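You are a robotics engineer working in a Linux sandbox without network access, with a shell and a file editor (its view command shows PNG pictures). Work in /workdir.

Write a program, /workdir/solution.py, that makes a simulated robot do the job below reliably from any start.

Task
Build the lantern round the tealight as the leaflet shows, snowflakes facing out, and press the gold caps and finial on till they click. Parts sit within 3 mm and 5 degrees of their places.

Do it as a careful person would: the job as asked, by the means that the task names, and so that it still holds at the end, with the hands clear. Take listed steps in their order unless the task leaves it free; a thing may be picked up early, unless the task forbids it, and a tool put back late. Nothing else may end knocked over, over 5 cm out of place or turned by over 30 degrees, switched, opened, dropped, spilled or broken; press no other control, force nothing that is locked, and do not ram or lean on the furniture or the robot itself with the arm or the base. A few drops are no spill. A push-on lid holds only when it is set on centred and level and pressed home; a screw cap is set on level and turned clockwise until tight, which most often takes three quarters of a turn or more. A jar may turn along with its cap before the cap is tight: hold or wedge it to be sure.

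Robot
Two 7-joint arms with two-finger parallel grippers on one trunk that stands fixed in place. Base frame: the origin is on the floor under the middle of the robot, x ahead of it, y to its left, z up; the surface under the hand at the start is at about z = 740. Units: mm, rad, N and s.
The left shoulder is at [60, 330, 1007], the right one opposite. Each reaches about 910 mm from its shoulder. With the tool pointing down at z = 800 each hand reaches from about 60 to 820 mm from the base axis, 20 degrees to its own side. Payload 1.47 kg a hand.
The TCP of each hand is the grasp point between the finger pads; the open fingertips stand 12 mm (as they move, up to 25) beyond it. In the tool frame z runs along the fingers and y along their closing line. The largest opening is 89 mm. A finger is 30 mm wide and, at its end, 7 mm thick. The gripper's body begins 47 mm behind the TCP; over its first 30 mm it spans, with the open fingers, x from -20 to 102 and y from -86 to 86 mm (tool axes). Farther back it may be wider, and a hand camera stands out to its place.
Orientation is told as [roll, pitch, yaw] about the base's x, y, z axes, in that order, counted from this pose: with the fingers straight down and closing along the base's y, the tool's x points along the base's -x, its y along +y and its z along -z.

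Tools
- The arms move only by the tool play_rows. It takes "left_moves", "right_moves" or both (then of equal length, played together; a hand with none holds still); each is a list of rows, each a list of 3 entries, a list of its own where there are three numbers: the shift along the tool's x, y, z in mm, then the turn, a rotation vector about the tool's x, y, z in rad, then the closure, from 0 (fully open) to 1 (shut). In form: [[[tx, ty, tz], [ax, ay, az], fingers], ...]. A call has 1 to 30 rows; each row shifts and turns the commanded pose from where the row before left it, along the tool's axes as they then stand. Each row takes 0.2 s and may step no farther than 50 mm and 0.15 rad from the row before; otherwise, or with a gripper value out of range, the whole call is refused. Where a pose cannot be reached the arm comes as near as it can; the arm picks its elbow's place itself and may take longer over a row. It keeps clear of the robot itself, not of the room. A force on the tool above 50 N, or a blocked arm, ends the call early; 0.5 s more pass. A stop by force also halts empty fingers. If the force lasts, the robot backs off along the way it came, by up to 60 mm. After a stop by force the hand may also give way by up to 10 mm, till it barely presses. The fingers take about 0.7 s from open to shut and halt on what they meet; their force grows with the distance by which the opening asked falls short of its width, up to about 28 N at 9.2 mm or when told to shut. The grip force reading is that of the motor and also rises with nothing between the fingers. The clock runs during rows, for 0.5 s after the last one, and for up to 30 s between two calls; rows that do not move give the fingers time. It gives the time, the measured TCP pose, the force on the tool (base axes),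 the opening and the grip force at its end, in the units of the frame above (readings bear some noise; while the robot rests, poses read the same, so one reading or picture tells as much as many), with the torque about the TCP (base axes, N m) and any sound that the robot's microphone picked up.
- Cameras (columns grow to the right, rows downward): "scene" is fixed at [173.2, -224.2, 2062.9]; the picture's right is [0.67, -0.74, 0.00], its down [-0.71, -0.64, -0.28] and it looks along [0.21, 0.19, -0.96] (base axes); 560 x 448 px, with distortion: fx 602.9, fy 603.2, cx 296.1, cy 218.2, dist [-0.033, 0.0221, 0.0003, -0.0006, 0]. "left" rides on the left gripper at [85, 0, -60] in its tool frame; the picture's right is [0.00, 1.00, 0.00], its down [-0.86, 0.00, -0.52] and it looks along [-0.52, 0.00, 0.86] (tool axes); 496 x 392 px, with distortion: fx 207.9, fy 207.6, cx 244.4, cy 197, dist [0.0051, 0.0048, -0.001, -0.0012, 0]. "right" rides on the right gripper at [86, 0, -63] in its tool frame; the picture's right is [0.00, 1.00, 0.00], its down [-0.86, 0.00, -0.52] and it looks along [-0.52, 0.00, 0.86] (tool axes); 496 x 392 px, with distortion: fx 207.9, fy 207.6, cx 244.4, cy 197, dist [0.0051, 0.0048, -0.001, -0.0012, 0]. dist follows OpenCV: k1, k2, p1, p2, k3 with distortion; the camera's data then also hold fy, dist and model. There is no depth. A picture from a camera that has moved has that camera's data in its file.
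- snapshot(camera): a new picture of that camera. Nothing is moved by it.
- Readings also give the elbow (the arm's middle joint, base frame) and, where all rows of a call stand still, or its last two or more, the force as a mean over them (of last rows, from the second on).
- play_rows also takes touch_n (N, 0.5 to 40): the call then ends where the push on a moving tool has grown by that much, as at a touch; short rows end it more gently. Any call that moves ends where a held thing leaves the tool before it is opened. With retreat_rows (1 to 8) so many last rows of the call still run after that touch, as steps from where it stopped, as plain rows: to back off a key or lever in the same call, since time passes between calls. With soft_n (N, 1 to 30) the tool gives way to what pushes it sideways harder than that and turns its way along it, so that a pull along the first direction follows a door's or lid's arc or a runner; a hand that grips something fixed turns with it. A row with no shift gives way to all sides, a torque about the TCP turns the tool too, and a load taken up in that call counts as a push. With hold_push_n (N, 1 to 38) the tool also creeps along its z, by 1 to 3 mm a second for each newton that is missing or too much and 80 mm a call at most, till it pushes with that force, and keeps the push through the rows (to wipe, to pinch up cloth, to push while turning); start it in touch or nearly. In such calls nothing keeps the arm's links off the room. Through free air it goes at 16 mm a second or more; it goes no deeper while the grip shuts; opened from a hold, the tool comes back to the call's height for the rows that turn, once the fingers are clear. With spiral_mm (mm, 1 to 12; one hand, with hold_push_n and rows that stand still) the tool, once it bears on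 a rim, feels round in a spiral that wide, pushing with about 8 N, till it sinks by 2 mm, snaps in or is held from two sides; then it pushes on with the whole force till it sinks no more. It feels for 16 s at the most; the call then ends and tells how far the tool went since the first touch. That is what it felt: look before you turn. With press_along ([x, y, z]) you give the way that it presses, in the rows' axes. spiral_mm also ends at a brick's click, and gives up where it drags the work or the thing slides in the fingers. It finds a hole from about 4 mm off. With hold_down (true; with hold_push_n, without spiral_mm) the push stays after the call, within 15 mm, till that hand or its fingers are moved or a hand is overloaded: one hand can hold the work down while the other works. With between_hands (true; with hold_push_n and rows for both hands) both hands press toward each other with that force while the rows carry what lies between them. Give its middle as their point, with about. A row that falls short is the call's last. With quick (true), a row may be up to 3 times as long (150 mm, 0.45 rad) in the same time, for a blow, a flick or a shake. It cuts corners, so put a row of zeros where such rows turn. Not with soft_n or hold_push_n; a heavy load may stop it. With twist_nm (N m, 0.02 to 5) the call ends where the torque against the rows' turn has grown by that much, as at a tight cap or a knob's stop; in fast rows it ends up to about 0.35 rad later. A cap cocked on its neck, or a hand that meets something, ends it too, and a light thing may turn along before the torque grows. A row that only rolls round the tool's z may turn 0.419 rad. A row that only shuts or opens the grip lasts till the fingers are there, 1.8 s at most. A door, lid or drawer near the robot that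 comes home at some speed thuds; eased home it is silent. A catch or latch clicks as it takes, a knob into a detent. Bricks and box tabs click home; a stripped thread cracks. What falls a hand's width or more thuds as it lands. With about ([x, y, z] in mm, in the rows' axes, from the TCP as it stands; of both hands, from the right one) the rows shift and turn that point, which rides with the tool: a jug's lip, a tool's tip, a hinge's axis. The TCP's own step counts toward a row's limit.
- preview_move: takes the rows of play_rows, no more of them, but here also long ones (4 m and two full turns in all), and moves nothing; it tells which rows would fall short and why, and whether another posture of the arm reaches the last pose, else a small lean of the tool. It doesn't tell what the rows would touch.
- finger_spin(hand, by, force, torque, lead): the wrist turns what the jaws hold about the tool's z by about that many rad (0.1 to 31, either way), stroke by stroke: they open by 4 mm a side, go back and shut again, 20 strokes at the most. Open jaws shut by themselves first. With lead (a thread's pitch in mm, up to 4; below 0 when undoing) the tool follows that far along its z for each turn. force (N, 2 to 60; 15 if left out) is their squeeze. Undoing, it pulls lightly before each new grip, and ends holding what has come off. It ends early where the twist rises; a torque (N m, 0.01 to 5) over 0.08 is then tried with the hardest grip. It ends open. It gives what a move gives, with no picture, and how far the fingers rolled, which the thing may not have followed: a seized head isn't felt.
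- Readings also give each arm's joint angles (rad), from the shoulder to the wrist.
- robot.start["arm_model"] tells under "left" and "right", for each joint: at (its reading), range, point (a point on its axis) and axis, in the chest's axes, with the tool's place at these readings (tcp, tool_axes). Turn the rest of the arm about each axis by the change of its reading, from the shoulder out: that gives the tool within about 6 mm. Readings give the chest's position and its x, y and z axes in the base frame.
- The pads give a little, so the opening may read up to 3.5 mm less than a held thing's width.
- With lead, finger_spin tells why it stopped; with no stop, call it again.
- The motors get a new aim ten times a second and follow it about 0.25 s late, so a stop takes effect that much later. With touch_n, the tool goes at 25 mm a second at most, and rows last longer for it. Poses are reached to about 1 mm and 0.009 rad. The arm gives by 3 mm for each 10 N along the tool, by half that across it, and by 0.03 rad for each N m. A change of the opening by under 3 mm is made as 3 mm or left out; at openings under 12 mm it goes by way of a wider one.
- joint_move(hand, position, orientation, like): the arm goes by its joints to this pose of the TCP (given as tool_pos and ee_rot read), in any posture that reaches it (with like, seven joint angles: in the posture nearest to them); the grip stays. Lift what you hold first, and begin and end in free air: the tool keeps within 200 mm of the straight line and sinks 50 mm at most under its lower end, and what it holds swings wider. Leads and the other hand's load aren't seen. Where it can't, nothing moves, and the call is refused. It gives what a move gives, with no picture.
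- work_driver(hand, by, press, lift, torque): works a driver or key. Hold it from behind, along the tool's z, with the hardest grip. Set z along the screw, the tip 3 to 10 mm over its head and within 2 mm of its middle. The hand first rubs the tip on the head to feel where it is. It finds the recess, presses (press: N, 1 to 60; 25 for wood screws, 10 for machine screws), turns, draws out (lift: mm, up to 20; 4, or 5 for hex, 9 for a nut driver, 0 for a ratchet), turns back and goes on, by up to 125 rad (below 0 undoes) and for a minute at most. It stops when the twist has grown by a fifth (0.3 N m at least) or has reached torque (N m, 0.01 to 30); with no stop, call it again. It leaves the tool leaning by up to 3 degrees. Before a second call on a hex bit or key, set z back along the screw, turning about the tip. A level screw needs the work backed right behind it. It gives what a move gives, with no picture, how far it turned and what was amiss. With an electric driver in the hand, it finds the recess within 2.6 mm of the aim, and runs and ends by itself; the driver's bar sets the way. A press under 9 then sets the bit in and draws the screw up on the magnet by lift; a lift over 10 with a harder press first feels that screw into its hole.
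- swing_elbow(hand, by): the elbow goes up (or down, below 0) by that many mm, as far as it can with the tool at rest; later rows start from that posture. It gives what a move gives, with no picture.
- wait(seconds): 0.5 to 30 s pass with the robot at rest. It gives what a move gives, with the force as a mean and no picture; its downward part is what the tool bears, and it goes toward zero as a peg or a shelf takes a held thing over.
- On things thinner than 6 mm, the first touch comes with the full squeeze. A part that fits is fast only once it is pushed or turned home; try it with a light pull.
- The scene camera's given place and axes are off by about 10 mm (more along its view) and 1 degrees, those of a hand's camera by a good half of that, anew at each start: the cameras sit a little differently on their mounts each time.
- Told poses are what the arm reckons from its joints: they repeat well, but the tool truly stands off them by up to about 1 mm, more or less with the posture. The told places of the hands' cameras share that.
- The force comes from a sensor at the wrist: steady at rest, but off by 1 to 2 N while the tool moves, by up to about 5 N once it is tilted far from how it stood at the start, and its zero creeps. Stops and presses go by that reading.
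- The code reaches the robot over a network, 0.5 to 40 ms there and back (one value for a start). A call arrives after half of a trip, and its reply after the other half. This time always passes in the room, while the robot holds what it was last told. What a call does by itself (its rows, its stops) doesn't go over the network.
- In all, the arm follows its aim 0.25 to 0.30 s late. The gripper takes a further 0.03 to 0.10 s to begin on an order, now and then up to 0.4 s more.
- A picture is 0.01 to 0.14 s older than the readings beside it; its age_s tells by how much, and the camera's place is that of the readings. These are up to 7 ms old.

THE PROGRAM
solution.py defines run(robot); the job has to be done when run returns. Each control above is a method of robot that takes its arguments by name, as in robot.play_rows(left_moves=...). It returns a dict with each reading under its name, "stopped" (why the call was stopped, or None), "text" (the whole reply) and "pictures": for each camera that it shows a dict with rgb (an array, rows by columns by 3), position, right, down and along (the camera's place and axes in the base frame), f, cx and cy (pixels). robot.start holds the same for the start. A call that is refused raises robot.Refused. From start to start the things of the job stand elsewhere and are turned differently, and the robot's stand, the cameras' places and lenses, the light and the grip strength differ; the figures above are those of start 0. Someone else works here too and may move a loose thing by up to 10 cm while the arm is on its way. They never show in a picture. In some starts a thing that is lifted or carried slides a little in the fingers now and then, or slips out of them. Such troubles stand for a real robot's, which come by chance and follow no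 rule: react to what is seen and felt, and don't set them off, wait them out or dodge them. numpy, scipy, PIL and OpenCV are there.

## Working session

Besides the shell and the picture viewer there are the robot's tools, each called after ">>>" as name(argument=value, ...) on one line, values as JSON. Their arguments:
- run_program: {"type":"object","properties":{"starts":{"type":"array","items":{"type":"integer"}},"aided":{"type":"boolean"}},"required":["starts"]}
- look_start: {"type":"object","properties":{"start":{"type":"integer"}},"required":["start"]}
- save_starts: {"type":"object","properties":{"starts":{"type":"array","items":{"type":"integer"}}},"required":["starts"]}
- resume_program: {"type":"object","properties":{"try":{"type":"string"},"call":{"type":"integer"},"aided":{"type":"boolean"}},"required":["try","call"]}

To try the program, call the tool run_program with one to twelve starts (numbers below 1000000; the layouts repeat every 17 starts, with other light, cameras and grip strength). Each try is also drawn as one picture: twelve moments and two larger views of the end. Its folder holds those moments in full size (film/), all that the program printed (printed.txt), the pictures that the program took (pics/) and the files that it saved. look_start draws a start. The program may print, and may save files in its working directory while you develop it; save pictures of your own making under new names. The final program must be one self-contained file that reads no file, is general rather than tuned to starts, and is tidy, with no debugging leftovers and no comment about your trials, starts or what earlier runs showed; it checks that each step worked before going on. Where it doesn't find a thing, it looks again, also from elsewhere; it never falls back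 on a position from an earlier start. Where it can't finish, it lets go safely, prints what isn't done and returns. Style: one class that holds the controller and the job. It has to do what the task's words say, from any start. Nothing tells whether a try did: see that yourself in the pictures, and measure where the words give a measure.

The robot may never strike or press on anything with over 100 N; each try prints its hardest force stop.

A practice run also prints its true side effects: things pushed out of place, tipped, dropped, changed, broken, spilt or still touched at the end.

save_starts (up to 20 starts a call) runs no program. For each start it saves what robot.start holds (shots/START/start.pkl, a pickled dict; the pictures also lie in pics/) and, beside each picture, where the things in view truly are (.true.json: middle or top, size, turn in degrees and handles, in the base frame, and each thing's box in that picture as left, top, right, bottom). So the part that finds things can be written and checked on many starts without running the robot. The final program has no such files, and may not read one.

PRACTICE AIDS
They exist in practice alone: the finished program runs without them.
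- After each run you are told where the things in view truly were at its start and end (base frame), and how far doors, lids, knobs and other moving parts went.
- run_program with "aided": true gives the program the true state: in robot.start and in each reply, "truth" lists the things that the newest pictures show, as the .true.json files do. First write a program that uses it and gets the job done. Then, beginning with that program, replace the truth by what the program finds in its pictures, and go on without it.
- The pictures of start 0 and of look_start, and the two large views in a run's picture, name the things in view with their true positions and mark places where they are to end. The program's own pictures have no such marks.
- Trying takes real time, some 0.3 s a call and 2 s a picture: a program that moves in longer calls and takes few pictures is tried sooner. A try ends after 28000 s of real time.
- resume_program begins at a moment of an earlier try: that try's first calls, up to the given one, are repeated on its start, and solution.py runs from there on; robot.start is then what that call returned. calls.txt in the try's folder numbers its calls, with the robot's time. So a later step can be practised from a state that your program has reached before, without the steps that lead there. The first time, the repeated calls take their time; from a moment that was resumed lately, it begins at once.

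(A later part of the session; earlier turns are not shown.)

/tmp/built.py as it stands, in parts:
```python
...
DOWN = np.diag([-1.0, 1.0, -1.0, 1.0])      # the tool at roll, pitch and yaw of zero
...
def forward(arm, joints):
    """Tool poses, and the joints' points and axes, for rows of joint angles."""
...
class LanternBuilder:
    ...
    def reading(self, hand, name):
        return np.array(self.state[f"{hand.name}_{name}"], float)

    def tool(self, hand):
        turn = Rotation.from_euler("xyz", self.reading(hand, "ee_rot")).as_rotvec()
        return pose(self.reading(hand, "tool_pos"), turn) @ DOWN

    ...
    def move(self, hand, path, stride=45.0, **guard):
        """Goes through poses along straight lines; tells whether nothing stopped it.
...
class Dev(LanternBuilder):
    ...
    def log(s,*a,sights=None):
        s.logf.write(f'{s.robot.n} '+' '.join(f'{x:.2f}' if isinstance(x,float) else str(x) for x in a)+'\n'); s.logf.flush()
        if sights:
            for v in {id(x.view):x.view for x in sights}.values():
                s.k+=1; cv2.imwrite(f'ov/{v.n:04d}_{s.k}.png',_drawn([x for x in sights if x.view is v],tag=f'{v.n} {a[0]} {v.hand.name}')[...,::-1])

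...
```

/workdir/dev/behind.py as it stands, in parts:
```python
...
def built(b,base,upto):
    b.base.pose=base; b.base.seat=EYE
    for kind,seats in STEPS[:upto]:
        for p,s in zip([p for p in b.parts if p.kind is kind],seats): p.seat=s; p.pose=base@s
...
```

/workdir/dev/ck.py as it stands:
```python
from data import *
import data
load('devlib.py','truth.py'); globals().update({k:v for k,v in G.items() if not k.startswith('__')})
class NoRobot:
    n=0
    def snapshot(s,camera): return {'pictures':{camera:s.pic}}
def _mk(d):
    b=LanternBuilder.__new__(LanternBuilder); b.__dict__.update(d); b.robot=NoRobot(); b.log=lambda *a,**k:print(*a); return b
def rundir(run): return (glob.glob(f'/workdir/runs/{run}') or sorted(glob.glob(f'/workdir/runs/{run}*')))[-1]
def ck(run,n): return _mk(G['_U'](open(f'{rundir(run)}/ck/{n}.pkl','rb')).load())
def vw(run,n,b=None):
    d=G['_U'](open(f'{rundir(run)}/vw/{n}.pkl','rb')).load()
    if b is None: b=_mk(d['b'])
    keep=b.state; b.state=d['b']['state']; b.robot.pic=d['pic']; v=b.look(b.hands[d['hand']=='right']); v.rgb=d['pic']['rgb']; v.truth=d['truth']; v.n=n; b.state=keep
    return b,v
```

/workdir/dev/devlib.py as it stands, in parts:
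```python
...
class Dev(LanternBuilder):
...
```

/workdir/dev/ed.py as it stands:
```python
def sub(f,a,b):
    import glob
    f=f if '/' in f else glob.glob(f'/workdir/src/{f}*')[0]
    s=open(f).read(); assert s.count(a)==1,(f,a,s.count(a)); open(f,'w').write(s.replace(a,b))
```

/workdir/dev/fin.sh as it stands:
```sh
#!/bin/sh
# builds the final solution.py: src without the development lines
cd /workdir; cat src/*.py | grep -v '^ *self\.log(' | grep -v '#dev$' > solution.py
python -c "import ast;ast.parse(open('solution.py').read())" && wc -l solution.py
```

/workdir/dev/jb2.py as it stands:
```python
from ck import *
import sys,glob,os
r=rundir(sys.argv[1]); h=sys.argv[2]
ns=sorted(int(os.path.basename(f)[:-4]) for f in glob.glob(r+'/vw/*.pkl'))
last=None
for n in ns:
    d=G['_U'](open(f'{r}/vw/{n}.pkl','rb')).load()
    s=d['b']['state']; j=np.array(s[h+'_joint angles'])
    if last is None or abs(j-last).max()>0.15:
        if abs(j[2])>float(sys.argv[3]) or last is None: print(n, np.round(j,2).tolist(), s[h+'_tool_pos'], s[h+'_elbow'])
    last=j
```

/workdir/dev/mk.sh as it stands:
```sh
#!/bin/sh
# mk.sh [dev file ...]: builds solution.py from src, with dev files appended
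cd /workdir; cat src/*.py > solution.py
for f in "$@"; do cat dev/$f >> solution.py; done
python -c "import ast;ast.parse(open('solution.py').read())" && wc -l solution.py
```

>>> resume_program(try="051_start142", call=410)

```text
start 142: the program ran to its end; ended at 836 s after 28 calls; force stops 0; side effects: none; picture: runs/052_start142/film.png
truly, at the start (base frame, mm): battery tealight middle [443.0, -52.0, 765.0], turned 88.0 degrees; grooved post middle [455.0, 230.0, 798.0], turned -90.0 degrees; snowflake panel middle [589.0, 205.0, 798.0], turned -90.0 degrees; grooved post middle [455.0, 175.0, 798.0], turned -90.0 degrees; snowflake panel middle [589.0, 90.0, 798.0], turned -90.0 degrees; grooved post middle [455.0, 120.0, 798.0], turned -90.0 degrees; snowflake panel middle [679.0, 205.0, 798.0], turned -90.0 degrees; grooved post middle [455.0, 65.0, 798.0], turned -90.0 degrees; snowflake panel middle [679.0, 90.0, 798.0], turned -90.0 degrees; crown frame middle [684.0, -214.0, 758.0], turned -13.0 degrees; lantern roof middle [655.0, -360.0, 774.0], turned -90.0 degrees; corner cap middle [385.0, -299.0, 748.0], turned 78.0 degrees; corner cap middle [720.0, -396.0, 756.0], turned -106.0 degrees; corner cap middle [513.0, -333.0, 756.0], turned -20.0 degrees; corner cap middle [445.0, -355.0, 756.0], turned -90.0 degrees; pointed finial middle [410.0, -98.0, 758.0], turned 110.0 degrees
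truly, at the end (base frame, mm): battery tealight middle [612.0, -70.0, 782.0], turned 72.0 degrees; grooved post middle [564.0, -115.0, 815.0], turned -91.0 degrees; snowflake panel middle [612.0, -24.0, 815.0], turned 179.0 degrees; grooved post middle [658.0, -25.0, 815.0], turned -93.0 degrees; snowflake panel middle [657.0, -71.0, 815.0], turned 89.0 degrees; grooved post middle [567.0, -23.0, 815.0], turned -92.0 degrees; snowflake panel middle [565.0, -70.0, 815.0], turned -91.0 degrees; grooved post middle [656.0, -117.0, 815.0], turned -91.0 degrees; snowflake panel middle [611.0, -115.0, 815.0], turned -2.0 degrees; crown frame middle [612.0, -69.0, 868.0], turned -2.0 degrees; lantern roof middle [655.0, -360.0, 774.0], turned -90.0 degrees; corner cap middle [385.0, -299.0, 748.0], turned 78.0 degrees; corner cap middle [659.0, -25.0, 881.0], turned -59.0 degrees; corner cap middle [513.0, -333.0, 756.0], turned -20.0 degrees; corner cap middle [494.0, -368.0, 756.0], turned -112.0 degrees; pointed finial middle [412.0, -99.0, 758.0], turned 22.0 degrees
[656.6 -26.3 870.4] 1
1
410 press home right 0.46 [ 0. -0. -1.]
416 press 15 913.30 [-3.5 -2.3 15. ] None
417 press 22 913.60 [-3.8 -2.5 21.7] None
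418 press 29 913.50 [-4.2 -2.9 28.5] None
419 press 34 913.60 [-4.3 -3.2 33.7] None
420 press 38 913.50 [-4.4 -3.1 38.2] None
421 press 38 913.40 [-4.4 -3.2 38.2] None
422 press 1.50 913.40 [-1.7 -0.8  3.4] None
423 press home right 0.53 [ 0. -0. -1.]
430 press 15 913.40 [-3.4 -2.4 14.2] None
431 press 22 913.30 [-4.  -2.7 21.7] None
432 press 29 913.30 [-4.5 -3.  28.4] None
433 press 34 913.40 [-4.7 -3.2 34.4] None
434 press 38 913.50 [-4.8 -3.6 38.5] None
435 press 38 913.50 [-4.7 -3.2 38.4] None
436 press 1.50 913.40 [-0.8 -0.3  3.1] None
```

```bash
cd /workdir; awk '($1>=220 && $1<=226)||($1>=238 && $1<=241)||($1>=247 && $1<=251)' runs/051_start143/trace.txt | cut -c1-290; sed -n '221,224p;239,241p;248,250p' runs/051_start143/calls.txt; cd dev; python3 jb2.py 051_start143 left 1.0 | head -20
```

```text
220 t454.4 swing_elbow right 0 {'hand': 'right', 'by': 33.188917050258624} [637.9, 88.4, 878.7] F[-0.2, 0.1, 0.6] w1.9  
221 t459.1 play_rows right 20 {} [658.8, -22.4, 982.1] F[-0.2, -0.2, 0.6] w1.9  
222 t461.5 play_rows left 8 {} [530.6, 330.0, 1120.7] F[0.0, 0.0, -0.1] w16.1  
223 t464.8 joint_move left 0 {'hand': 'left', 'position': [530.6, 330.0, 1120.7], 'orientation': [0.004, -0.009, 3.14], 'like': [0.0, 0.0, 0.0, 1.6, 0.0, 1.55, 0.0]} [530.4, 330.1, 1120.7] F[0.1, 0.0, -0.2] w16.1  
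224 t468.6 play_rows left 16 {} [657.4, 114.5, 957.7] F[0.3, -0.6, -0.3] w16.1  
225 snap right
226 snap left
238 t489.6 play_rows left 2 {} [657.3, 114.6, 957.8] F[0.5, -0.6, -0.3] w16.1  
239 t493.3 play_rows left 15 {} [530.7, 330.6, 1120.1] F[0.4, 0.2, -0.2] w16.1  
240 t496.4 joint_move left 0 {'hand': 'left', 'position': [530.7, 330.6, 1120.1], 'orientation': [0.002, -0.009, -3.136], 'like': [0.0, 0.0, 0.0, 1.6, 0.0, 1.55, 0.0]} [530.7, 330.2, 1120.1] F[0.3, 0.2, -0.2] w16.1  
241 t499.8 play_rows left 14 {} [729.3, 232.0, 892.9] F[0.4, -0.3, -0.1] w16.1  
247 t510.6 play_rows right 17 {} [289.8, -439.8, 1090.0] F[-0.3, 0.1, 0.4] w16.1  
248 t514.0 play_rows left 14 {} [529.8, 330.5, 1119.2] F[0.4, 0.0, 0.0] w1.9  
249 t516.7 joint_move left 0 {'hand': 'left', 'position': [529.8, 330.5, 1119.2], 'orientation': [0.002, -0.007, -3.142], 'like': [0.0, 0.0, 0.0, 1.6, 0.0, 1.55, 0.0]} [529.5, 330.7, 1119.1] F[0.2, 0.2, -0.3] w1.9  
250 t520.9 play_rows left 18 {} [655.5, -115.0, 981.5] F[0.1, 0.0, -0.6] w1.9  
251 t524.6 play_rows right 15 {} [635.3, -259.5, 957.0] F[-0.2, 0.0, 0.7] w16.1  
221 459.1 s play_rows
222 461.5 s play_rows
223 464.8 s joint_move
224 468.6 s play_rows
239 493.3 s play_rows
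240 496.4 s joint_move
241 499.8 s play_rows
248 514.0 s play_rows
249 516.7 s joint_move
250 520.9 s play_rows
4 [-0.22, -0.76, -0.14, 2.31, -0.1, 1.59, -0.32] [290.4, 439.5, 1090.2] [-103.2, 302.0, 1254.9]
200 [-0.01, 1.16, 1.14, 0.78, -0.47, 1.21, -0.98] [705.7, -61.2, 980.9] [336.9, 285.0, 1105.0]
213 [-2.6, 0.97, 2.61, 2.28, -0.44, 1.74, 0.14] [290.9, 440.5, 1091.5] [-111.1, 464.9, 1210.0]
225 [-2.6, -0.69, 2.42, 1.57, 1.52, 1.6, 1.0] [657.4, 114.5, 957.7] [264.1, 248.1, 1208.0]
242 [-2.77, -0.9, 2.47, 1.11, 0.95, 1.41, -1.9] [729.3, 232.0, 892.9] [310.1, 267.0, 1157.0]
```

```bash
cd /workdir; cat > dev/t_wind.py <<'E'
def run(robot):
    b=Dev(robot); h=b.hands[0]; R=robot
    def jm(T,like):
        t=b.state['time']
        try: b.state=R.joint_move(hand='left',position=T[:3,3].tolist(),orientation=Rotation.from_matrix((T@DOWN)[:3,:3]).as_euler('xyz').tolist(),like=list(map(float,like)))
        except R.Refused as e: print('refused',str(e)[:200])
        h.aim=b.tool(h); return round(b.state['time']-t,1)
    J=lambda: b.reading(h,'joint angles').round(2).tolist()
    Q=lambda j2,j4=1.6: np.array([0,j2,0,j4,0,3.15-j4-j2*SG,0.])
    SG=1
    if abs(forward(h.arm,Q(0.3)[None])[0][0,2,2])<0.99: SG=-1
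    P=lambda q: forward(h.arm,q[None])[0][0]
    print(J(),SG,[P(Q(a))[:3,3].round() for a in (-0.3,-0.12,0,0.12,0.3)])
    for a,c in ((0,0),(-0.12,-0.12),(0.12,0.12),(-0.25,-0.25),(0,-0.3),(-0.3,0),(-0.15,0.15),(0,0.2),(-0.06,-0.06)):
        if abs(J()[2])<1.6:
            q=Q(-0.4); t=jm(P(q),[-2.6,0.4,2.6,1.6,0,1.5,0]); print(' wind',t,J())
        b.move(h,[P(Q(a))]*3); before=J()
        t=jm(P(Q(c)),Q(c)); print(a,c,before,'->',J(),t)
E
cd dev; python3 vw2ck.py 051_start143 213 213; cd ..; cat dev/resume.txt; ls runs/051_start143/ck | sort -n | tr '\n' ' '; sh dev/mk.sh devlib.py t_wind.py; cat dev/vw2ck.py; awk '($1>=208 && $1<=214)' runs/051_start143/trace.txt | cut -c1-120
```

```text
/workdir/dev/ck_051_start143_213.pkl ['k', 'state', 'hands', 'parts', 'base', 'mat', 'clutter', 'last_seen', 'clicks', 'failed_grasps', 'pairs', 'chance', 'unrest', 'holders', 'furniture', 'calls', 'truth']
/workdir/dev/ck_051_start143_213.pkl81.pkl 97.pkl 119.pkl 139.pkl 159.pkl 179.pkl 209.pkl 237.pkl 261.pkl 286.pkl 345.pkl 382.pkl 410.pkl 435.pkl 453.pkl 474.pkl 513.pkl 2378 solution.py
# vw2ck.py RUN viewcall resumecall: makes a checkpoint from a saved view and points resume.txt at it
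from ck import *
import sys
run,n,c=sys.argv[1],int(sys.argv[2]),int(sys.argv[3])
d=G['_U'](open(f'{rundir(run)}/vw/{n}.pkl','rb')).load()['b']; d['calls']=c; d['truth']={}
p=f'/workdir/dev/ck_{run}_{c}.pkl'; G['_P'](open(p,'wb')).dump(d); open('resume.txt','w').write(p); print(p,list(d))
208 t431.1 play_rows left 2 {} [706.8, -61.5, 862.0] F[0.1, -0.3, -0.1] w16.1  
209 t433.9 play_rows left 11 {'touch_n': 8} [707.3, -31.7, 904.5] F[0.2, -0.5, -0.1] w16.1  
210 t439.2 play_rows left 21 {} [290.6, 440.3, 1091.2] F[0.2, -0.2, -0.3] w16.1  
211 t440.4 play_rows right 2 {} [561.9, -40.3, 956.2] F[0.5, -0.6, 0.7] w16.3  
212 t444.7 play_rows right 18 {} [639.6, 77.4, 896.4] F[-0.4, -0.1, 0.8] w16.3  
213 snap right
214 t447.5 play_rows right 11 {'touch_n': 5} [637.4, 86.7, 847.6] F[-0.6, 0.2, 1.1] w16.3  
```

>>> resume_program(try="051_start143", call=213)

```text
start 143: the program ran to its end; ended at 515 s after 25 calls; force stops 0; side effects: none; picture: runs/053_start143/film.png
truly, at the start (base frame, mm): battery tealight middle [510.0, -70.0, 765.0], turned -90.0 degrees; grooved post middle [505.0, 230.0, 798.0], turned -90.0 degrees; snowflake panel middle [639.0, 205.0, 798.0], turned -90.0 degrees; grooved post middle [505.0, 175.0, 798.0], turned -90.0 degrees; snowflake panel middle [639.0, 90.0, 798.0], turned -90.0 degrees; grooved post middle [505.0, 120.0, 798.0], turned -90.0 degrees; snowflake panel middle [729.0, 205.0, 798.0], turned -90.0 degrees; grooved post middle [505.0, 65.0, 798.0], turned -90.0 degrees; snowflake panel middle [729.0, 90.0, 798.0], turned -90.0 degrees; crown frame middle [705.0, -230.0, 759.0], turned -90.0 degrees; lantern roof middle [705.0, -360.0, 774.0], turned -90.0 degrees; corner cap middle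 [483.0, -10.0, 756.0], turned 109.0 degrees; corner cap middle [546.0, -185.0, 756.0], turned 92.0 degrees; corner cap middle [614.0, -180.0, 756.0], turned -88.0 degrees; corner cap middle [495.0, -355.0, 756.0], turned -90.0 degrees; pointed finial middle [510.0, -123.0, 758.0], turned -132.0 degrees
truly, at the end (base frame, mm): battery tealight middle [661.0, -69.0, 782.0], turned -118.0 degrees; grooved post middle [706.0, -115.0, 815.0], turned -89.0 degrees; snowflake panel middle [705.0, -70.0, 815.0], turned 90.0 degrees; grooved post middle [706.0, -23.0, 815.0], turned 177.0 degrees; snowflake panel middle [639.0, 90.0, 798.0], turned -90.0 degrees; grooved post middle [614.0, -115.0, 815.0], turned -90.0 degrees; snowflake panel middle [729.0, 205.0, 798.0], turned -90.0 degrees; grooved post middle [614.0, -23.0, 815.0], turned -89.0 degrees; snowflake panel middle [729.0, 90.0, 798.0], turned -90.0 degrees; crown frame middle [705.0, -230.0, 759.0], turned -90.0 degrees; lantern roof middle [705.0, -360.0, 774.0], turned -90.0 degrees; corner cap middle [483.0, -10.0, 756.0], turned 109.0 degrees; corner cap middle [546.0, -185.0, 756.0], turned 92.0 degrees; corner cap middle [614.0, -180.0, 756.0], turned -88.0 degrees; corner cap middle [495.0, -355.0, 756.0], turned -90.0 degrees; pointed finial middle [512.0, -124.0, 758.0], turned -44.0 degrees
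[-2.6, 0.97, 2.61, 2.28, -0.44, 1.74, 0.14] 1 [array([ 407.,  330., 1221.]), array([ 485.,  330., 1165.]), array([ 531.,  330., 1120.]), array([ 571.,  330., 1070.]), array([620., 330., 987.])]
0 0 [-2.24, -0.0, 2.23, 1.6, 0.0, 1.56, -0.0] -> [-2.24, -0.0, 2.23, 1.6, 0.0, 1.55, -0.0] 3.3
-0.12 -0.12 [-2.16, 0.2, 2.3, 1.6, -0.15, 1.68, 0.13] -> [-0.03, -0.12, 0.02, 1.6, 0.0, 1.67, -0.0] 3.3
 wind 3.7 [-2.06, 0.56, 2.56, 1.58, -0.33, 2.04, 0.42]
0.12 0.12 [-2.08, -0.3, 1.9, 1.6, 0.28, 1.46, -0.2] -> [-0.0, 0.12, 0.0, 1.6, 0.0, 1.43, 0.0] 3.1
 wind 3.6 [-2.06, 0.56, 2.56, 1.58, -0.33, 2.03, 0.42]
-0.25 -0.25 [-2.0, 0.43, 2.35, 1.59, -0.31, 1.86, 0.31] -> [-0.0, -0.25, 0.0, 1.6, 0.0, 1.8, -0.0] 3.5
 wind 3.7 [-2.06, 0.56, 2.56, 1.58, -0.33, 2.03, 0.42]
0 -0.3 [-1.88, -0.0, 1.88, 1.6, 0.0, 1.55, 0.0] -> [-0.0, -0.3, 0.0, 1.6, -0.0, 1.85, -0.0] 2.9
 wind 3.6 [-2.06, 0.56, 2.56, 1.58, -0.33, 2.04, 0.42]
-0.3 0 [-2.0, 0.48, 2.41, 1.58, -0.33, 1.92, 0.36] -> [-0.17, 0.0, 0.17, 1.6, 0.0, 1.55, -0.0] 3.5
 wind 3.4 [-2.06, 0.56, 2.55, 1.58, -0.33, 2.03, 0.42]
-0.15 0.15 [-1.94, 0.32, 2.19, 1.6, -0.26, 1.73, 0.23] -> [0.0, 0.15, -0.01, 1.6, 0.0, 1.4, -0.0] 3.2
 wind 3.6 [-2.06, 0.56, 2.56, 1.58, -0.33, 2.03, 0.42]
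0 0.2 [-1.87, 0.0, 1.87, 1.6, -0.0, 1.55, 0.0] -> [0.0, 0.2, 0.0, 1.6, 0.0, 1.35, -0.0] 2.9
 wind 3.6 [-2.06, 0.56, 2.56, 1.58, -0.33, 2.03, 0.42]
-0.06 -0.06 [-1.86, 0.18, 2.0, 1.6, -0.16, 1.62, 0.13] -> [-0.17, -0.06, 0.16, 1.6, 0.01, 1.61, -0.01] 3.0
```

```bash
cd /workdir/dev; cat > e.py <<'E'
from ed import sub
sub('00','''UPRIGHT = np.array([[0, 0, 0, 1.6, 0, 1.55, 0]])    # joints with the upper arm upright and the tool pointing down
EYE = np.eye(4)
DOWN = np.diag([-1.0, 1.0, -1.0, 1.0])      # the tool at roll, pitch and yaw of zero
''','''EYE = np.eye(4)
DOWN = np.diag([-1.0, 1.0, -1.0, 1.0])      # the tool at roll, pitch and yaw of zero
UPRIGHT = np.array([[0, -0.15, 0, 1.6, 0, 1.7, 0]])     # joints with the upper arm nearly upright
''')
sub('60','''"""Turns back a shoulder that has wound itself up; with the upper arm upright, that hardly moves the tool."""''','''"""Turns back a shoulder that has wound itself up, in a posture where that hardly moves the tool."""''')
E
python3 e.py; cd ..
sh dev/fin.sh; awk 'length>120' solution.py; python3 -m pyflakes solution.py 2>&1 | head; grep -n "log\|#dev\|print(" solution.py; cp src/*.py bak/i/; cp solution.py bak/i/final.txt; sed -n 1,420p solution.py
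```

```text
2253 solution.py
python3.13: No module named pyflakes
639:    logs = np.log(pixels + 1e-3)
640:    level = logs.mean(1)
641:    plain = abs(logs - level[:, None]).max(1) < 0.3
649:        warm, cold = np.log(red / green), np.log(blue / green)
1419:            broad = cv2.morphologyEx(np.uint8(beyond & (colours != LIGHT)), cv2.MORPH_OPEN, np.ones((25, 25))) > 0
2246:            print("The lantern is built.")
2249:            print(f"Not finished: {trouble}. Not in place: {', '.join(left)}.")
"""Builds the snowflake lantern round its tealight with two arms.

Lengths are in mm, angles in rad and forces in N. A pose is a 4 x 4 matrix, and
so is a box: its columns are its three half edges and its middle.
"""
from contextlib import suppress
from itertools import product
from types import SimpleNamespace as Record

import cv2
import numpy as np
from numpy.linalg import inv, norm
from scipy.ndimage import gaussian_filter, gaussian_filter1d
from scipy.sparse.csgraph import dijkstra
from scipy.spatial import ConvexHull
from scipy.spatial.transform import Rotation

TABLE_HEIGHT = 740.0
MAT_THICKNESS = 8.0
MAT_HALF = (170.0, 340.0)
LEAFLET_LEAN = 0.52
ELBOW_ROOM = 720.0                          # how far to either side the arms may go
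FAR = 690.0                                 # a base beyond this has its far wall barely in reach
WIDEST = 88.8                               # opening of a gripper
SPARE = 14.0                                # how much wider than a part the fingers come in
BACK = 50.0                                 # how far they come in along a straight line
LIFT = 30.0                                 # how far a part is first lifted straight up
HOVER = 18.0                                # how far over its entry a part is looked at
CELL = 2.5                                  # grid of the colour maps
HIDDEN, OTHER, BLUE, WOOD, GOLD, GREEN, GREY, LIGHT = range(8)
EYE = np.eye(4)
DOWN = np.diag([-1.0, 1.0, -1.0, 1.0])      # the tool at roll, pitch and yaw of zero
UPRIGHT = np.array([[0, -0.15, 0, 1.6, 0, 1.7, 0]])     # joints with the upper arm nearly upright


class Trouble(Exception):
    """A step did not work out."""


# ---------------------------------------------------------------- geometry

def pose(place=(0, 0, 0), turn=(0, 0, 0)):
    """Poses from places and rotation vectors."""
    place, turn = np.broadcast_arrays(np.asarray(place, float), np.asarray(turn, float))
    result = np.tile(EYE, place.shape[:-1] + (1, 1))
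    turns = Rotation.from_rotvec(turn.reshape(-1, 3).copy()).as_matrix()
    result[..., :3, :3] = turns.reshape(place.shape + (3,))
    result[..., :3, 3] = place
    return result


def up(height):
    return pose(np.multiply.outer(height, (0, 0, 1)))


def yawed(angle):
    return pose(turn=np.multiply.outer(angle, (0, 0, 1)))


def pitched(angle):
    return pose(turn=np.multiply.outer(angle, (0, 1, 0)))


def round_about(count):
    """That many even turns about z."""
    return yawed(np.arange(count) * 2 * np.pi / count)


def turn_of(frame):
    """The rotation vectors of poses."""
    turns = Rotation.from_matrix(frame[..., :3, :3].reshape(-1, 3, 3))
    return turns.as_rotvec().reshape(frame.shape[:-2] + (3,))


def apply(frame, points):
    return points @ frame[:3, :3].T + frame[:3, 3]


def unit(vectors):
    return vectors / np.maximum(norm(vectors, axis=-1, keepdims=True), 1e-9)


def apart(first, second):
    """Distance and angle between poses."""
    step = inv(first) @ second
    return norm(step[..., :3, 3], axis=-1), norm(turn_of(step), axis=-1)


def between(first, second, count):
    """Poses in that many even steps from the first (left out) to the second."""
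    step = inv(first) @ second
    shares = np.arange(1, count + 1)[:, None] / count
    return first @ pose(shares * step[:3, 3], shares * turn_of(step))


def box(x, y, z, margin=0.0):
    """A box from its span along each axis; a lone number is half a span about zero."""
    spans = np.array([(-s, s) if np.isscalar(s) else sorted(s) for s in (x, y, z)], float)
    result = np.diag([*((spans[:, 1] - spans[:, 0]) / 2 + margin), 1.0])
    result[:3, 3] = spans.mean(1)
    return result


def grown(boxes, margin):
    result = np.array(boxes, float)
    result[..., :3, :3] *= 1 + margin / norm(result[..., :3, :3], axis=-2, keepdims=True)
    return result


def beam(start, end, half):
    """Boxes of square section between points."""
    along = (end - start) / 2
    side = unit(np.cross(along, (0.31, 0.93, 0.2)))
    result = np.tile(EYE, along.shape[:-1] + (1, 1))
    columns = half * side, half * unit(np.cross(along, side)), along, start + along
    result[..., :3, :] = np.stack(columns, -1)
    return result


def box_gaps(first, second, enough):
    """Gaps between pairs of boxes along their best separating axes, exact up to what is enough."""
    edges = np.concatenate([first[:, :3, :3], second[:, :3, :3]], 2)
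    span = np.concatenate([edges, (first - second)[:, :3, 3:]], 2)

    def widest(axes, pairs):
        lengths = np.sqrt((axes * axes) @ np.ones(3))
        return ((abs(axes @ span[pairs]) @ (-1, -1, -1, -1, -1, -1, 1.0) - 1e-6) / (lengths + 1e-9)).max(1)

    edges = edges.swapaxes(1, 2)
    gaps = widest(edges, slice(None))
    near = np.flatnonzero(gaps < enough)
    crossed = np.cross(edges[near, :3, None], edges[near, None, 3:]).reshape(-1, 9, 3)
    gaps[near] = np.maximum(gaps[near], widest(crossed, near))
    return gaps


def clearance(moving, fixed, enough=15.0):
    """For each set of moving boxes, its least gap to the fixed ones (or to a set of its own)."""
    result = np.full(len(moving), float(enough))
    fixed = np.broadcast_to(fixed, (len(moving),) + fixed.shape[-3:])
    for at in range(0, len(moving), 200):
        a, b = moving[at:at + 200], fixed[at:at + 200]
        close = True
        for axis in range(3):
            reach_a, reach_b = (abs(boxes[..., axis, :3]).sum(-1) for boxes in (a, b))
            close &= (abs(a[:, :, None, axis, 3] - b[:, None, :, axis, 3])
                      < reach_a[:, :, None] + reach_b[:, None] + enough)
        n, i, j = np.nonzero(close)
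        np.minimum.at(result, at + n, box_gaps(a[n, i], b[n, j], enough))
    return result


def lowest(boxes):
    """The height of the lowest corner in each set of boxes."""
    return (boxes[..., 2, 3] - abs(boxes[..., 2, :3]).sum(-1)).min(-1)


def within(points, boxes):
    """Which points lie in any of the boxes."""
    return np.any([(abs(apply(inv(block), points)) < 1).all(-1) for block in boxes], 0)


def box_planes(boxes):
    """The outward face planes of boxes."""
    rows = inv(boxes)[:, :3]
    planes = np.concatenate([rows, -rows], 1) - (0, 0, 0, 1)
    return planes / norm(planes[..., :3], axis=-1, keepdims=True)


def blocked(points, eye, solids):
    """Which points lie in or behind any convex solid (given by its planes), seen from the eye."""
    near = solids[..., :3] @ points.T + solids[..., 3:] + 0.15
    far = (solids[..., :3] @ eye + solids[..., 3])[..., None] + 0.15
    crossing = near / np.where(abs(near - far) < 1e-9, 1e-9, near - far)
    enter = np.where(near > 0, np.where(far > 0, 2, crossing), 0).max(1)
    leave = np.where((near <= 0) & (far > 0), crossing, 1).min(1)
    return (enter < leave).any(0)


# ---------------------------------------------------------------- arm and gripper

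def fingertip(opening):
    """How far the fingertips stand beyond the TCP; they swing on links 55 mm long."""
    return np.sqrt(55.0 ** 2 - (opening / 2 - 8.9) ** 2) - 30.0


def finger_boxes(opening):
    tip, half = fingertip(opening), opening / 2
    knuckle_y = np.interp(opening, (0, 18, 38, WIDEST), (52, 60, 68, 86))
    knuckle_z = np.interp(opening, (0, 18, 38, WIDEST), (-40, -42, -48, -68))
    boxes = [box(8, knuckle_y, (-80, knuckle_z + 10), 2)]
    for side in (-1, 1):
        pad = side * half, side * (half + 7)
        boxes += [box(15, pad, (tip - 39, tip - 2)),
                  box(13, pad, (tip - 39, tip)),
                  box(11, (side * half, side * (half + 13)), (tip - 40, tip - 10)),
                  box(15, (side * half, side * (half + 19)), (-50, tip - 36)),
                  box(8, (side * half, side * (knuckle_y + half + 19) / 2),
                      (-60, (knuckle_z + tip - 20) / 2))]
    return np.array(boxes)


def hand_boxes(opening):
    """Fingers, body, camera and wrist in the tool frame, the larger pieces with a margin."""
    body = [box((-27, 33), 55, (-80, -47), 3), box((-33, 35), 55, (-120, -80), 3),
            box((-39, 38), 55, (-165, -120), 5), box((-59, -30), 19, (-123, -79), 5),
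            box((68, 113), 22, (-103, -55), 7), box((30, 105), 16, (-135, -85), 7),
            box(45, 45, (-295, -165), 8)]
    return np.concatenate([finger_boxes(opening), body])


def make_arm(model, start):
    """An arm's joints as twists in the base frame."""
    chest = pose(start["chest position"])
    chest[:3, :3] = np.transpose(start["chest axes"])
    points = apply(chest, np.array(model["point"], float))
    axes = unit(np.array(model["axis"], float) @ chest[:3, :3].T)
    twists = np.zeros((7, 4, 4))
    twists[:, :3, :3] = np.cross(axes[:, None], -np.eye(3))
    twists[:, :3, 3] = np.cross(points, axes)
    tool = pose(model["tcp"], Rotation.from_matrix(np.transpose(model["tool_axes"])).as_rotvec())
    low, high = np.transpose(model["range"])
    return Record(at=np.array(model["at"]), points=points, axes=axes, twists=twists,
                  tool=chest @ tool, low=low, high=high)


def forward(arm, joints):
    """Tool poses, and the joints' points and axes, for rows of joint angles."""
    angle = (joints - arm.at)[..., None, None]
    frames = EYE + np.sin(angle) * arm.twists + (1 - np.cos(angle)) * (arm.twists @ arm.twists)
    for i in range(1, 7):
        frames[:, i] = frames[:, i - 1] @ frames[:, i]
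    points = (frames[..., :3, :3] @ arm.points[..., None])[..., 0] + frames[..., :3, 3]
    axes = (frames[..., :3, :3] @ arm.axes[..., None])[..., 0]
    return frames[:, 6] @ arm.tool, points, axes


def postures(arm, tools):
    """Joint angles with the elbow on top for tool poses, and how awkward each posture is."""
    bent = np.array([[0.0, 0.1, 0.0, 1.5, 0.0, 1.3, 0.0]])
    joints = np.repeat(bent, len(tools), 0)
    wrist = tools[:, :3, 3] - 247 * tools[:, :3, 2] - arm.points[0]
    seed = forward(arm, bent)[0][0, :3, 3] - arm.points[0]
    bearing = np.arctan2(wrist[:, 1], wrist[:, 0]) - np.arctan2(seed[1], seed[0])
    joints[:, 0] = np.angle(np.exp(1j * bearing)) * arm.axes[0, 2]
    free, low = [0, 1, 3, 4, 5], np.maximum(arm.low + 0.1, (-9, -9, -9, 0.46, -9, -9, -9))
    missed = np.full(len(tools), np.inf)
    busy = np.flatnonzero(norm(wrist, axis=1) < 740)
    for _ in range(30):
        now, points, axes = forward(arm, joints[busy])
        goal, along = tools[busy], now[:, None, :3, 2]
        error = np.c_[(goal - now)[:, :3, 3], 250 * (goal - now)[:, :3, 2]]
        slope = np.concatenate([np.cross(axes, now[:, None, :3, 3] - points),
                                250 * np.cross(axes, along)], 2)[:, free]
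        missed[busy] = norm(error, axis=1)
        normal = slope @ slope.swapaxes(1, 2) + np.eye(5) * (4 + 20 * missed[busy, None, None])
        step = np.linalg.solve(normal, slope @ error[..., None])[..., 0]
        joints[busy[:, None], free] += np.clip(step, -0.5, 0.5)
        joints = np.clip(joints, low, arm.high - 0.1)
        busy = busy[missed[busy] > 0.02]
    rest = inv(forward(arm, joints)[0]) @ tools
    joints[:, 6] = np.arctan2(rest[:, 1, 0], rest[:, 0, 0]) * (arm.axes[6] @ arm.tool[:3, 2])
    strain = (np.maximum(0, 0.9 - joints[:, 3]) * 5 + np.maximum(0, 0.7 - joints[:, 5]) * 4
              + np.maximum(0, abs(joints[:, 6]) - 2.0) * 2
              + np.maximum(0, abs(joints[:, 4]) - 1.2) + np.maximum(0, joints[:, 3] - 2.6) * 4)
    fine = (missed < 0.3) & (joints[:, 5] > 0.25) & (abs(joints[:, 6]) < arm.high[6] - 0.35)
    return joints, np.where(fine, strain, np.inf)


def arm_boxes(arm, joints, carried):
    """Boxes of the links and of what the wrist carries, for rows of joint angles."""
    tools, points, _ = forward(arm, joints)
    elbow, wrist = points[:, 3], points[:, 5]
    links = [beam(points[:, 1], elbow, 65), beam(elbow, wrist + 45 * unit(wrist - elbow), 58)]
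    return np.concatenate([tools[:, None] @ carried, np.stack(links, 1)], 1)


# ---------------------------------------------------------------- the parts

def lathe(profile, sides=24, at=(0, 0)):
    """Corners of a round solid, or with four sides a square one, from (half width, z) pairs."""
    angles = (np.arange(sides) + 0.5) * 2 * np.pi / sides
    ring = np.c_[np.cos(angles), np.sin(angles)] / np.cos(np.pi / sides) ** (1 if sides == 4 else 0.7)
    return np.array([(*(half * spoke + at), z) for half, z in profile for spoke in ring])


def corners(block):
    return apply(block, np.array(list(product((-1.0, 1.0), repeat=3))))


def make_shape(solids, marks=(), spacing=4.0):
    """Points along the edges of convex solids, and along loops drawn on faces that look up."""
    edges, planes, faces = [], [], []
    for points in solids:
        hull = ConvexHull(points)
        planes.append(np.unique(hull.equations.round(5), axis=0))
        faces.append(np.concatenate([points[hull.simplices], hull.equations[:, None, :3]], 1))
        for face, (ends, neighbours) in enumerate(zip(hull.simplices, hull.neighbors)):
            for corner, other in enumerate(neighbours):
                normals = hull.equations[[face, other], :3]
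                if face < other and normals[0] @ normals[1] < 0.9999:
                    edges.append((*points[np.delete(ends, corner)], normals))
    for loop in marks:
        edges += [(a, b, np.array([(0, 0, 1.0), (0, 0, -1.0)]))
                  for a, b in zip(loop, np.roll(loop, 1, 0))]
    samples = []
    for a, b, normals in edges:
        count = max(1, round(norm(b - a) / spacing))
        samples += [(a + (b - a) * (i + 0.5) / count, unit(b - a), *normals) for i in range(count)]
    samples = np.array(samples)
    return Record(points=samples[:, 0], along=samples[:, 1], normals=samples[:, 2:], planes=planes,
                  crease=(samples[:, 2] * samples[:, 3]).sum(1) < 0.75, faces=np.concatenate(faces))


def surface(kind, count, chance):
    """Points spread over the outside of a part, and the normals there."""
    faces = kind.shape.faces
    areas = norm(np.cross(faces[:, 1] - faces[:, 0], faces[:, 2] - faces[:, 0]), axis=1)
    faces = chance.choice(faces, 10 * count, p=areas / areas.sum())
    points, normals = (chance.dirichlet((1, 1, 1), len(faces))[..., None] * faces[:, :3]).sum(1), faces[:, 3]
    bare = within(points, grown(kind.boxes, 2))
    for planes in kind.shape.planes:
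        bare &= ((points + 0.1 * normals) @ planes[:, :3].T + planes[:, 3] > 0).any(1)
    return points[bare][:count], normals[bare][:count]


def make_grasps(width, spots, tilts, depths, sideways=(0,), flips=(0,), extra=0.0, frame=EYE):
    """Tool poses in a part's frame that pinch a spot along y (the part's, or that of a frame in it).

    The tool leans by a tilt (degrees) from straight down; the spot lies a depth behind the
    fingertips and so far sideways on the pads.
    """
    grasps = []
    for spot, tilt, depth, side, flip in product(spots, tilts, depths, sideways, flips):
        tool = (frame @ pose(spot) @ pitched(np.radians(tilt)) @ DOWN
                @ yawed(flip * np.pi) @ pose((-side, 0, depth - fingertip(width))))
        cost = extra + abs(tilt) / 30 + abs(side) / 8 + abs(spot[0]) / 30 + (max(depths) - depth) ** 1.5 / 5
        grasps.append(Record(tool=tool, width=width, cost=cost))
    return grasps


def endwise(length, depths):
    """Grasps of a round part by its two ends."""
    return make_grasps(length, [(0, 0, 0)], [0], depths, [0] + both(5, 10), (0, 1), 2,
                       up(length / 2) @ pose(turn=(np.pi / 2, 0, 0)))


def edgewise():
    """Grasps of a flat-lying panel by its long edges, from either face.

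    Leaning pads reach lower with their corners, where upright ones may ride over the edge.
    """
    return [make_grasps(80, [(0, 0, 0)], [tilt], [-1.5], [13 * np.sign(tilt) * (2 * flip - 1)], [flip],
                        3 + height / 20 + 8 * (tilt == 0), up(height) @ pose(turn=(side, 0, 0)) @ yawed(np.pi / 2))[0]
            for side, height, tilt, flip in product(both(np.pi / 2), (50, 68, 86), [0] + both(15, 30), (0, 1))]


def withdrawn(kind, tools, distance):
    """Tool poses that far out on the way to a part: straight above a small one, else back along the fingers."""
    return up(distance) @ tools if kind.radius < 30 else tools @ up(-distance)


def probes(colours, inside, outside=(), turns=1):
    """Points that show one of the colours if a part is there, and points that should not."""
    result = []
    for points, weight in ((inside, 1.0), (outside, -0.8)):
        points = [apply(turn, np.array(point, float)) for point in points for turn in round_about(turns)]
        result += [(colours, point, weight / len(points)) for point in points]
    return result


def either_way_up(height, turns):
    """The symmetries of a part that looks the same upside down and after that many even turns."""
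    return np.concatenate([round_about(turns), up(height) @ pitched(np.pi) @ round_about(turns)])


def lying(middle, height, tilt=90, headings=12):
    """Poses of a part on its side, with a point of its axis that high over the origin."""
    return up(height) @ round_about(headings) @ pitched(np.radians(tilt)) @ up(-middle)


def both(*sizes):
    return [sign * size for size in sizes for sign in (1, -1)]


def make_kinds():
    """The kit. A part's frame has its origin in the middle of its foot and z up.

    entry: how far above its seat a part first meets what guides it; play: how far it may
    be off to the side there.
    """
    rods = list(product((46, -46), repeat=2))
    anyhow = pose(turn=Rotation.create_group("I").as_rotvec())
    rib = np.vstack([lathe([(3.75, 6), (3.75, 94)], 4, (5.25, 5.25)), lathe([(3, 0), (3, 100)], 4, (6, 6))])
    face, beside = (list(product((-32, 0, 32), y, (24, 48, 80))) for y in ([0], [-14, 14]))
    mat = Record(name="mat", shape=make_shape([corners(box(*MAT_HALF, (0, MAT_THICKNESS)))], [], 15),
                 boxes=[box(*MAT_HALF, (0, MAT_THICKNESS))])
    base = Record(
        name="base", colours=[WOOD], symmetry=round_about(4), rests=round_about(36)[:9],
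        probes=probes([WOOD], [(54, 54, 16), (54, 0, 16), (34, 0, 16), (8, 8, 16)],
                      [(72, y, 16) for y in (-45, 0, 45)], 4),
        shape=make_shape([lathe([(61.5, 0), (61.5, 16)], 4)],
                         [lathe([(20, 22)]), lathe([(24, 22)])], 6),
        rods=make_shape([lathe([(2.5, 16), (2.5, 128), (1.3, 132)], 4, at) for at in rods], [], 4),
        boxes=[box(62, 62, (0, 16)), box(24, 24, (16, 22))]
        + [pose((x, y, 0)) @ box(2.5, 2.5, (16, 132)) for x, y in rods],
        grasps=make_grasps(5, [(x, 46, 112) for x in both(46)], [0] + both(15), [14], flips=(0, 1)))
    tealight = Record(
        name="tealight", colours=[LIGHT], symmetry=round_about(24), entry=6, play=0.9, seen=0.5, rests=EYE[None],
        probes=probes([LIGHT], [(13, 0, 16)], [(29, 0, 16)], 8) + probes([GOLD, WOOD], [(0, 0, 24)]),
        shape=make_shape([lathe([(19, 0), (19, 16)], 48)]),
        boxes=[box(19, 19, (0, 16)), box(4, 4, (16, 34))], lookalikes=pitched([0, np.pi / 2]),
        grasps=make_grasps(38, [(0, 0, 12.5)], [0] + both(8, 16), [4.5, 3], [0] + both(6))
        + make_grasps(38, [(0, 0, 9)], both(30, 45, 60, 90, 120, 150) + [180], [7, 4], [0] + both(8), extra=3))
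    post = Record(
        name="post", colours=[GREY, LIGHT], symmetry=either_way_up(100, 4), entry=116, play=1.5, seen=0.65,
        rests=round_about(12)[:3],
        probes=probes([GREY], [(5, 5, z) for z in (16, 48, 80)], [(20, 0, z) for z in (16, 48, 80)], 4),
        shape=make_shape([apply(turn, rib) for turn in round_about(4)] + [corners(box(4.5, 4.5, (0, 100)))],
                         [lathe([(2.9, z)], 4) for z in (0, 100)], 4),
```

View /workdir/runs/051_start136/film.png

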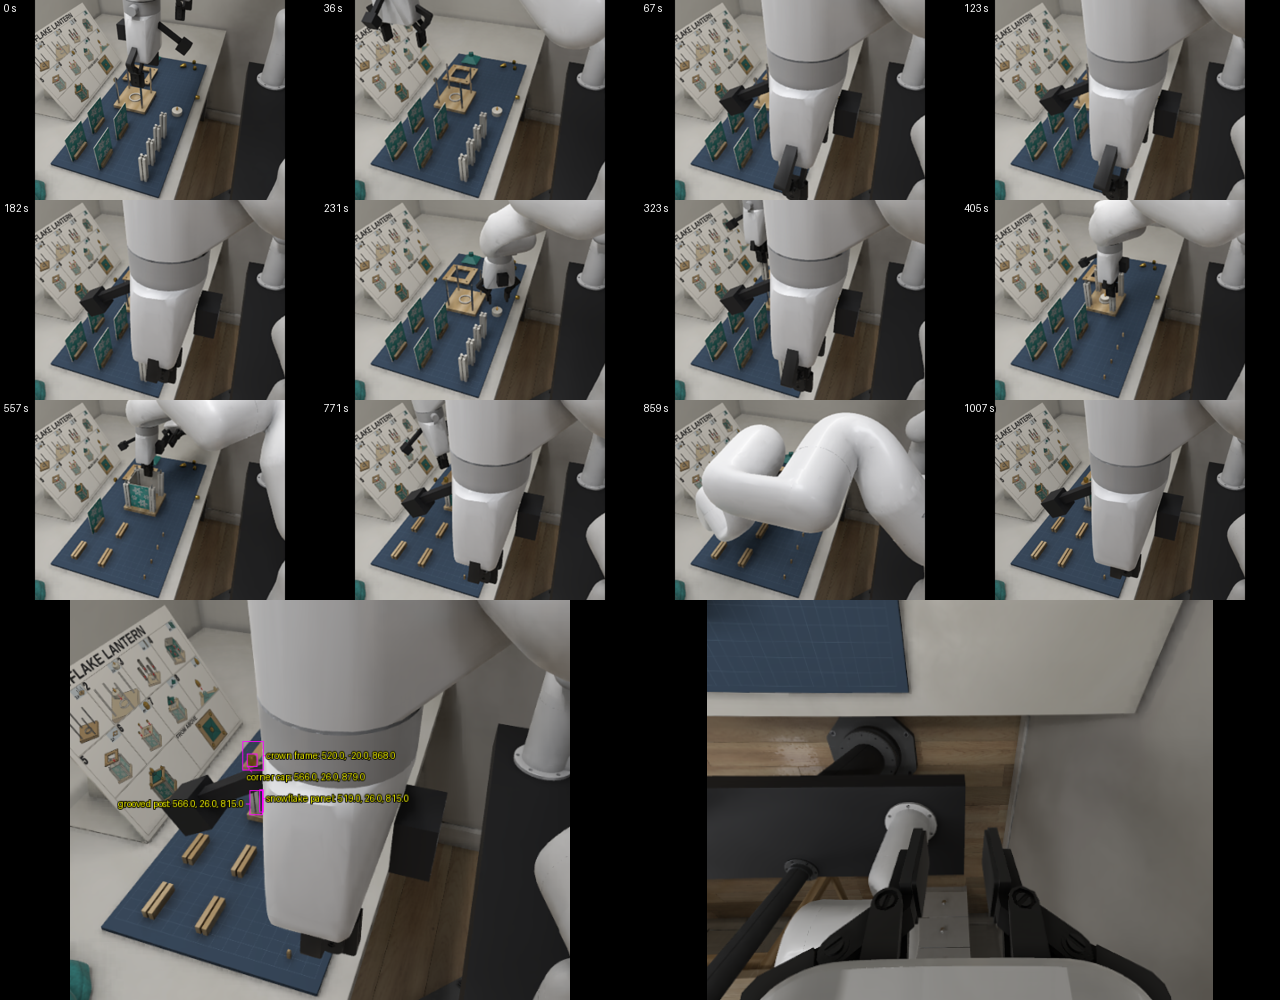

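```bash
cd /workdir; python3 - <<'E'
import glob,os,cv2,numpy as np,re
def pic(r,n): return cv2.imread(glob.glob(f'runs/{r}/pics/*{n:03d}_*.png')[0])
def crop(im): return cv2.resize(im[20:340,88:408],(320,320),interpolation=cv2.INTER_AREA)
rows=[]
for r in ('051_start136',):
    fs=sorted([f for f in glob.glob(f'runs/{r}/pics/*.png') if 'scene' not in f], key=lambda f:int(os.path.basename(f).split('_')[0]))[-4:]
    rows.append(np.hstack([crop(cv2.imread(f)) for f in fs]))
import sys; sys.path.insert(0,'dev'); os.chdir('dev')
from ck import *
for r in ('051_start137','051_start143'):
    L=open(f'/workdir/runs/{r}/log.txt').read().split('\n')
    cks=[int(l.split()[0]) for l in L if 'CK panel' in l]
    ns=sorted(int(os.path.basename(f)[:-4]) for f in glob.glob(f'/workdir/runs/{r}/vw/*.pkl'))
    pick=[n for n in ns if n>cks[-1]][:3]+[n for n in ns if n<cks[0]][-1:]
    rows.append(np.hstack([crop(vw(r,n)[1].rgb[...,::-1]) for n in pick]))
cv2.imwrite('/workdir/pics/a.png',(255*(np.vstack(rows)/255.)**0.75).astype(np.uint8))
E
```

```text
(no output)
```

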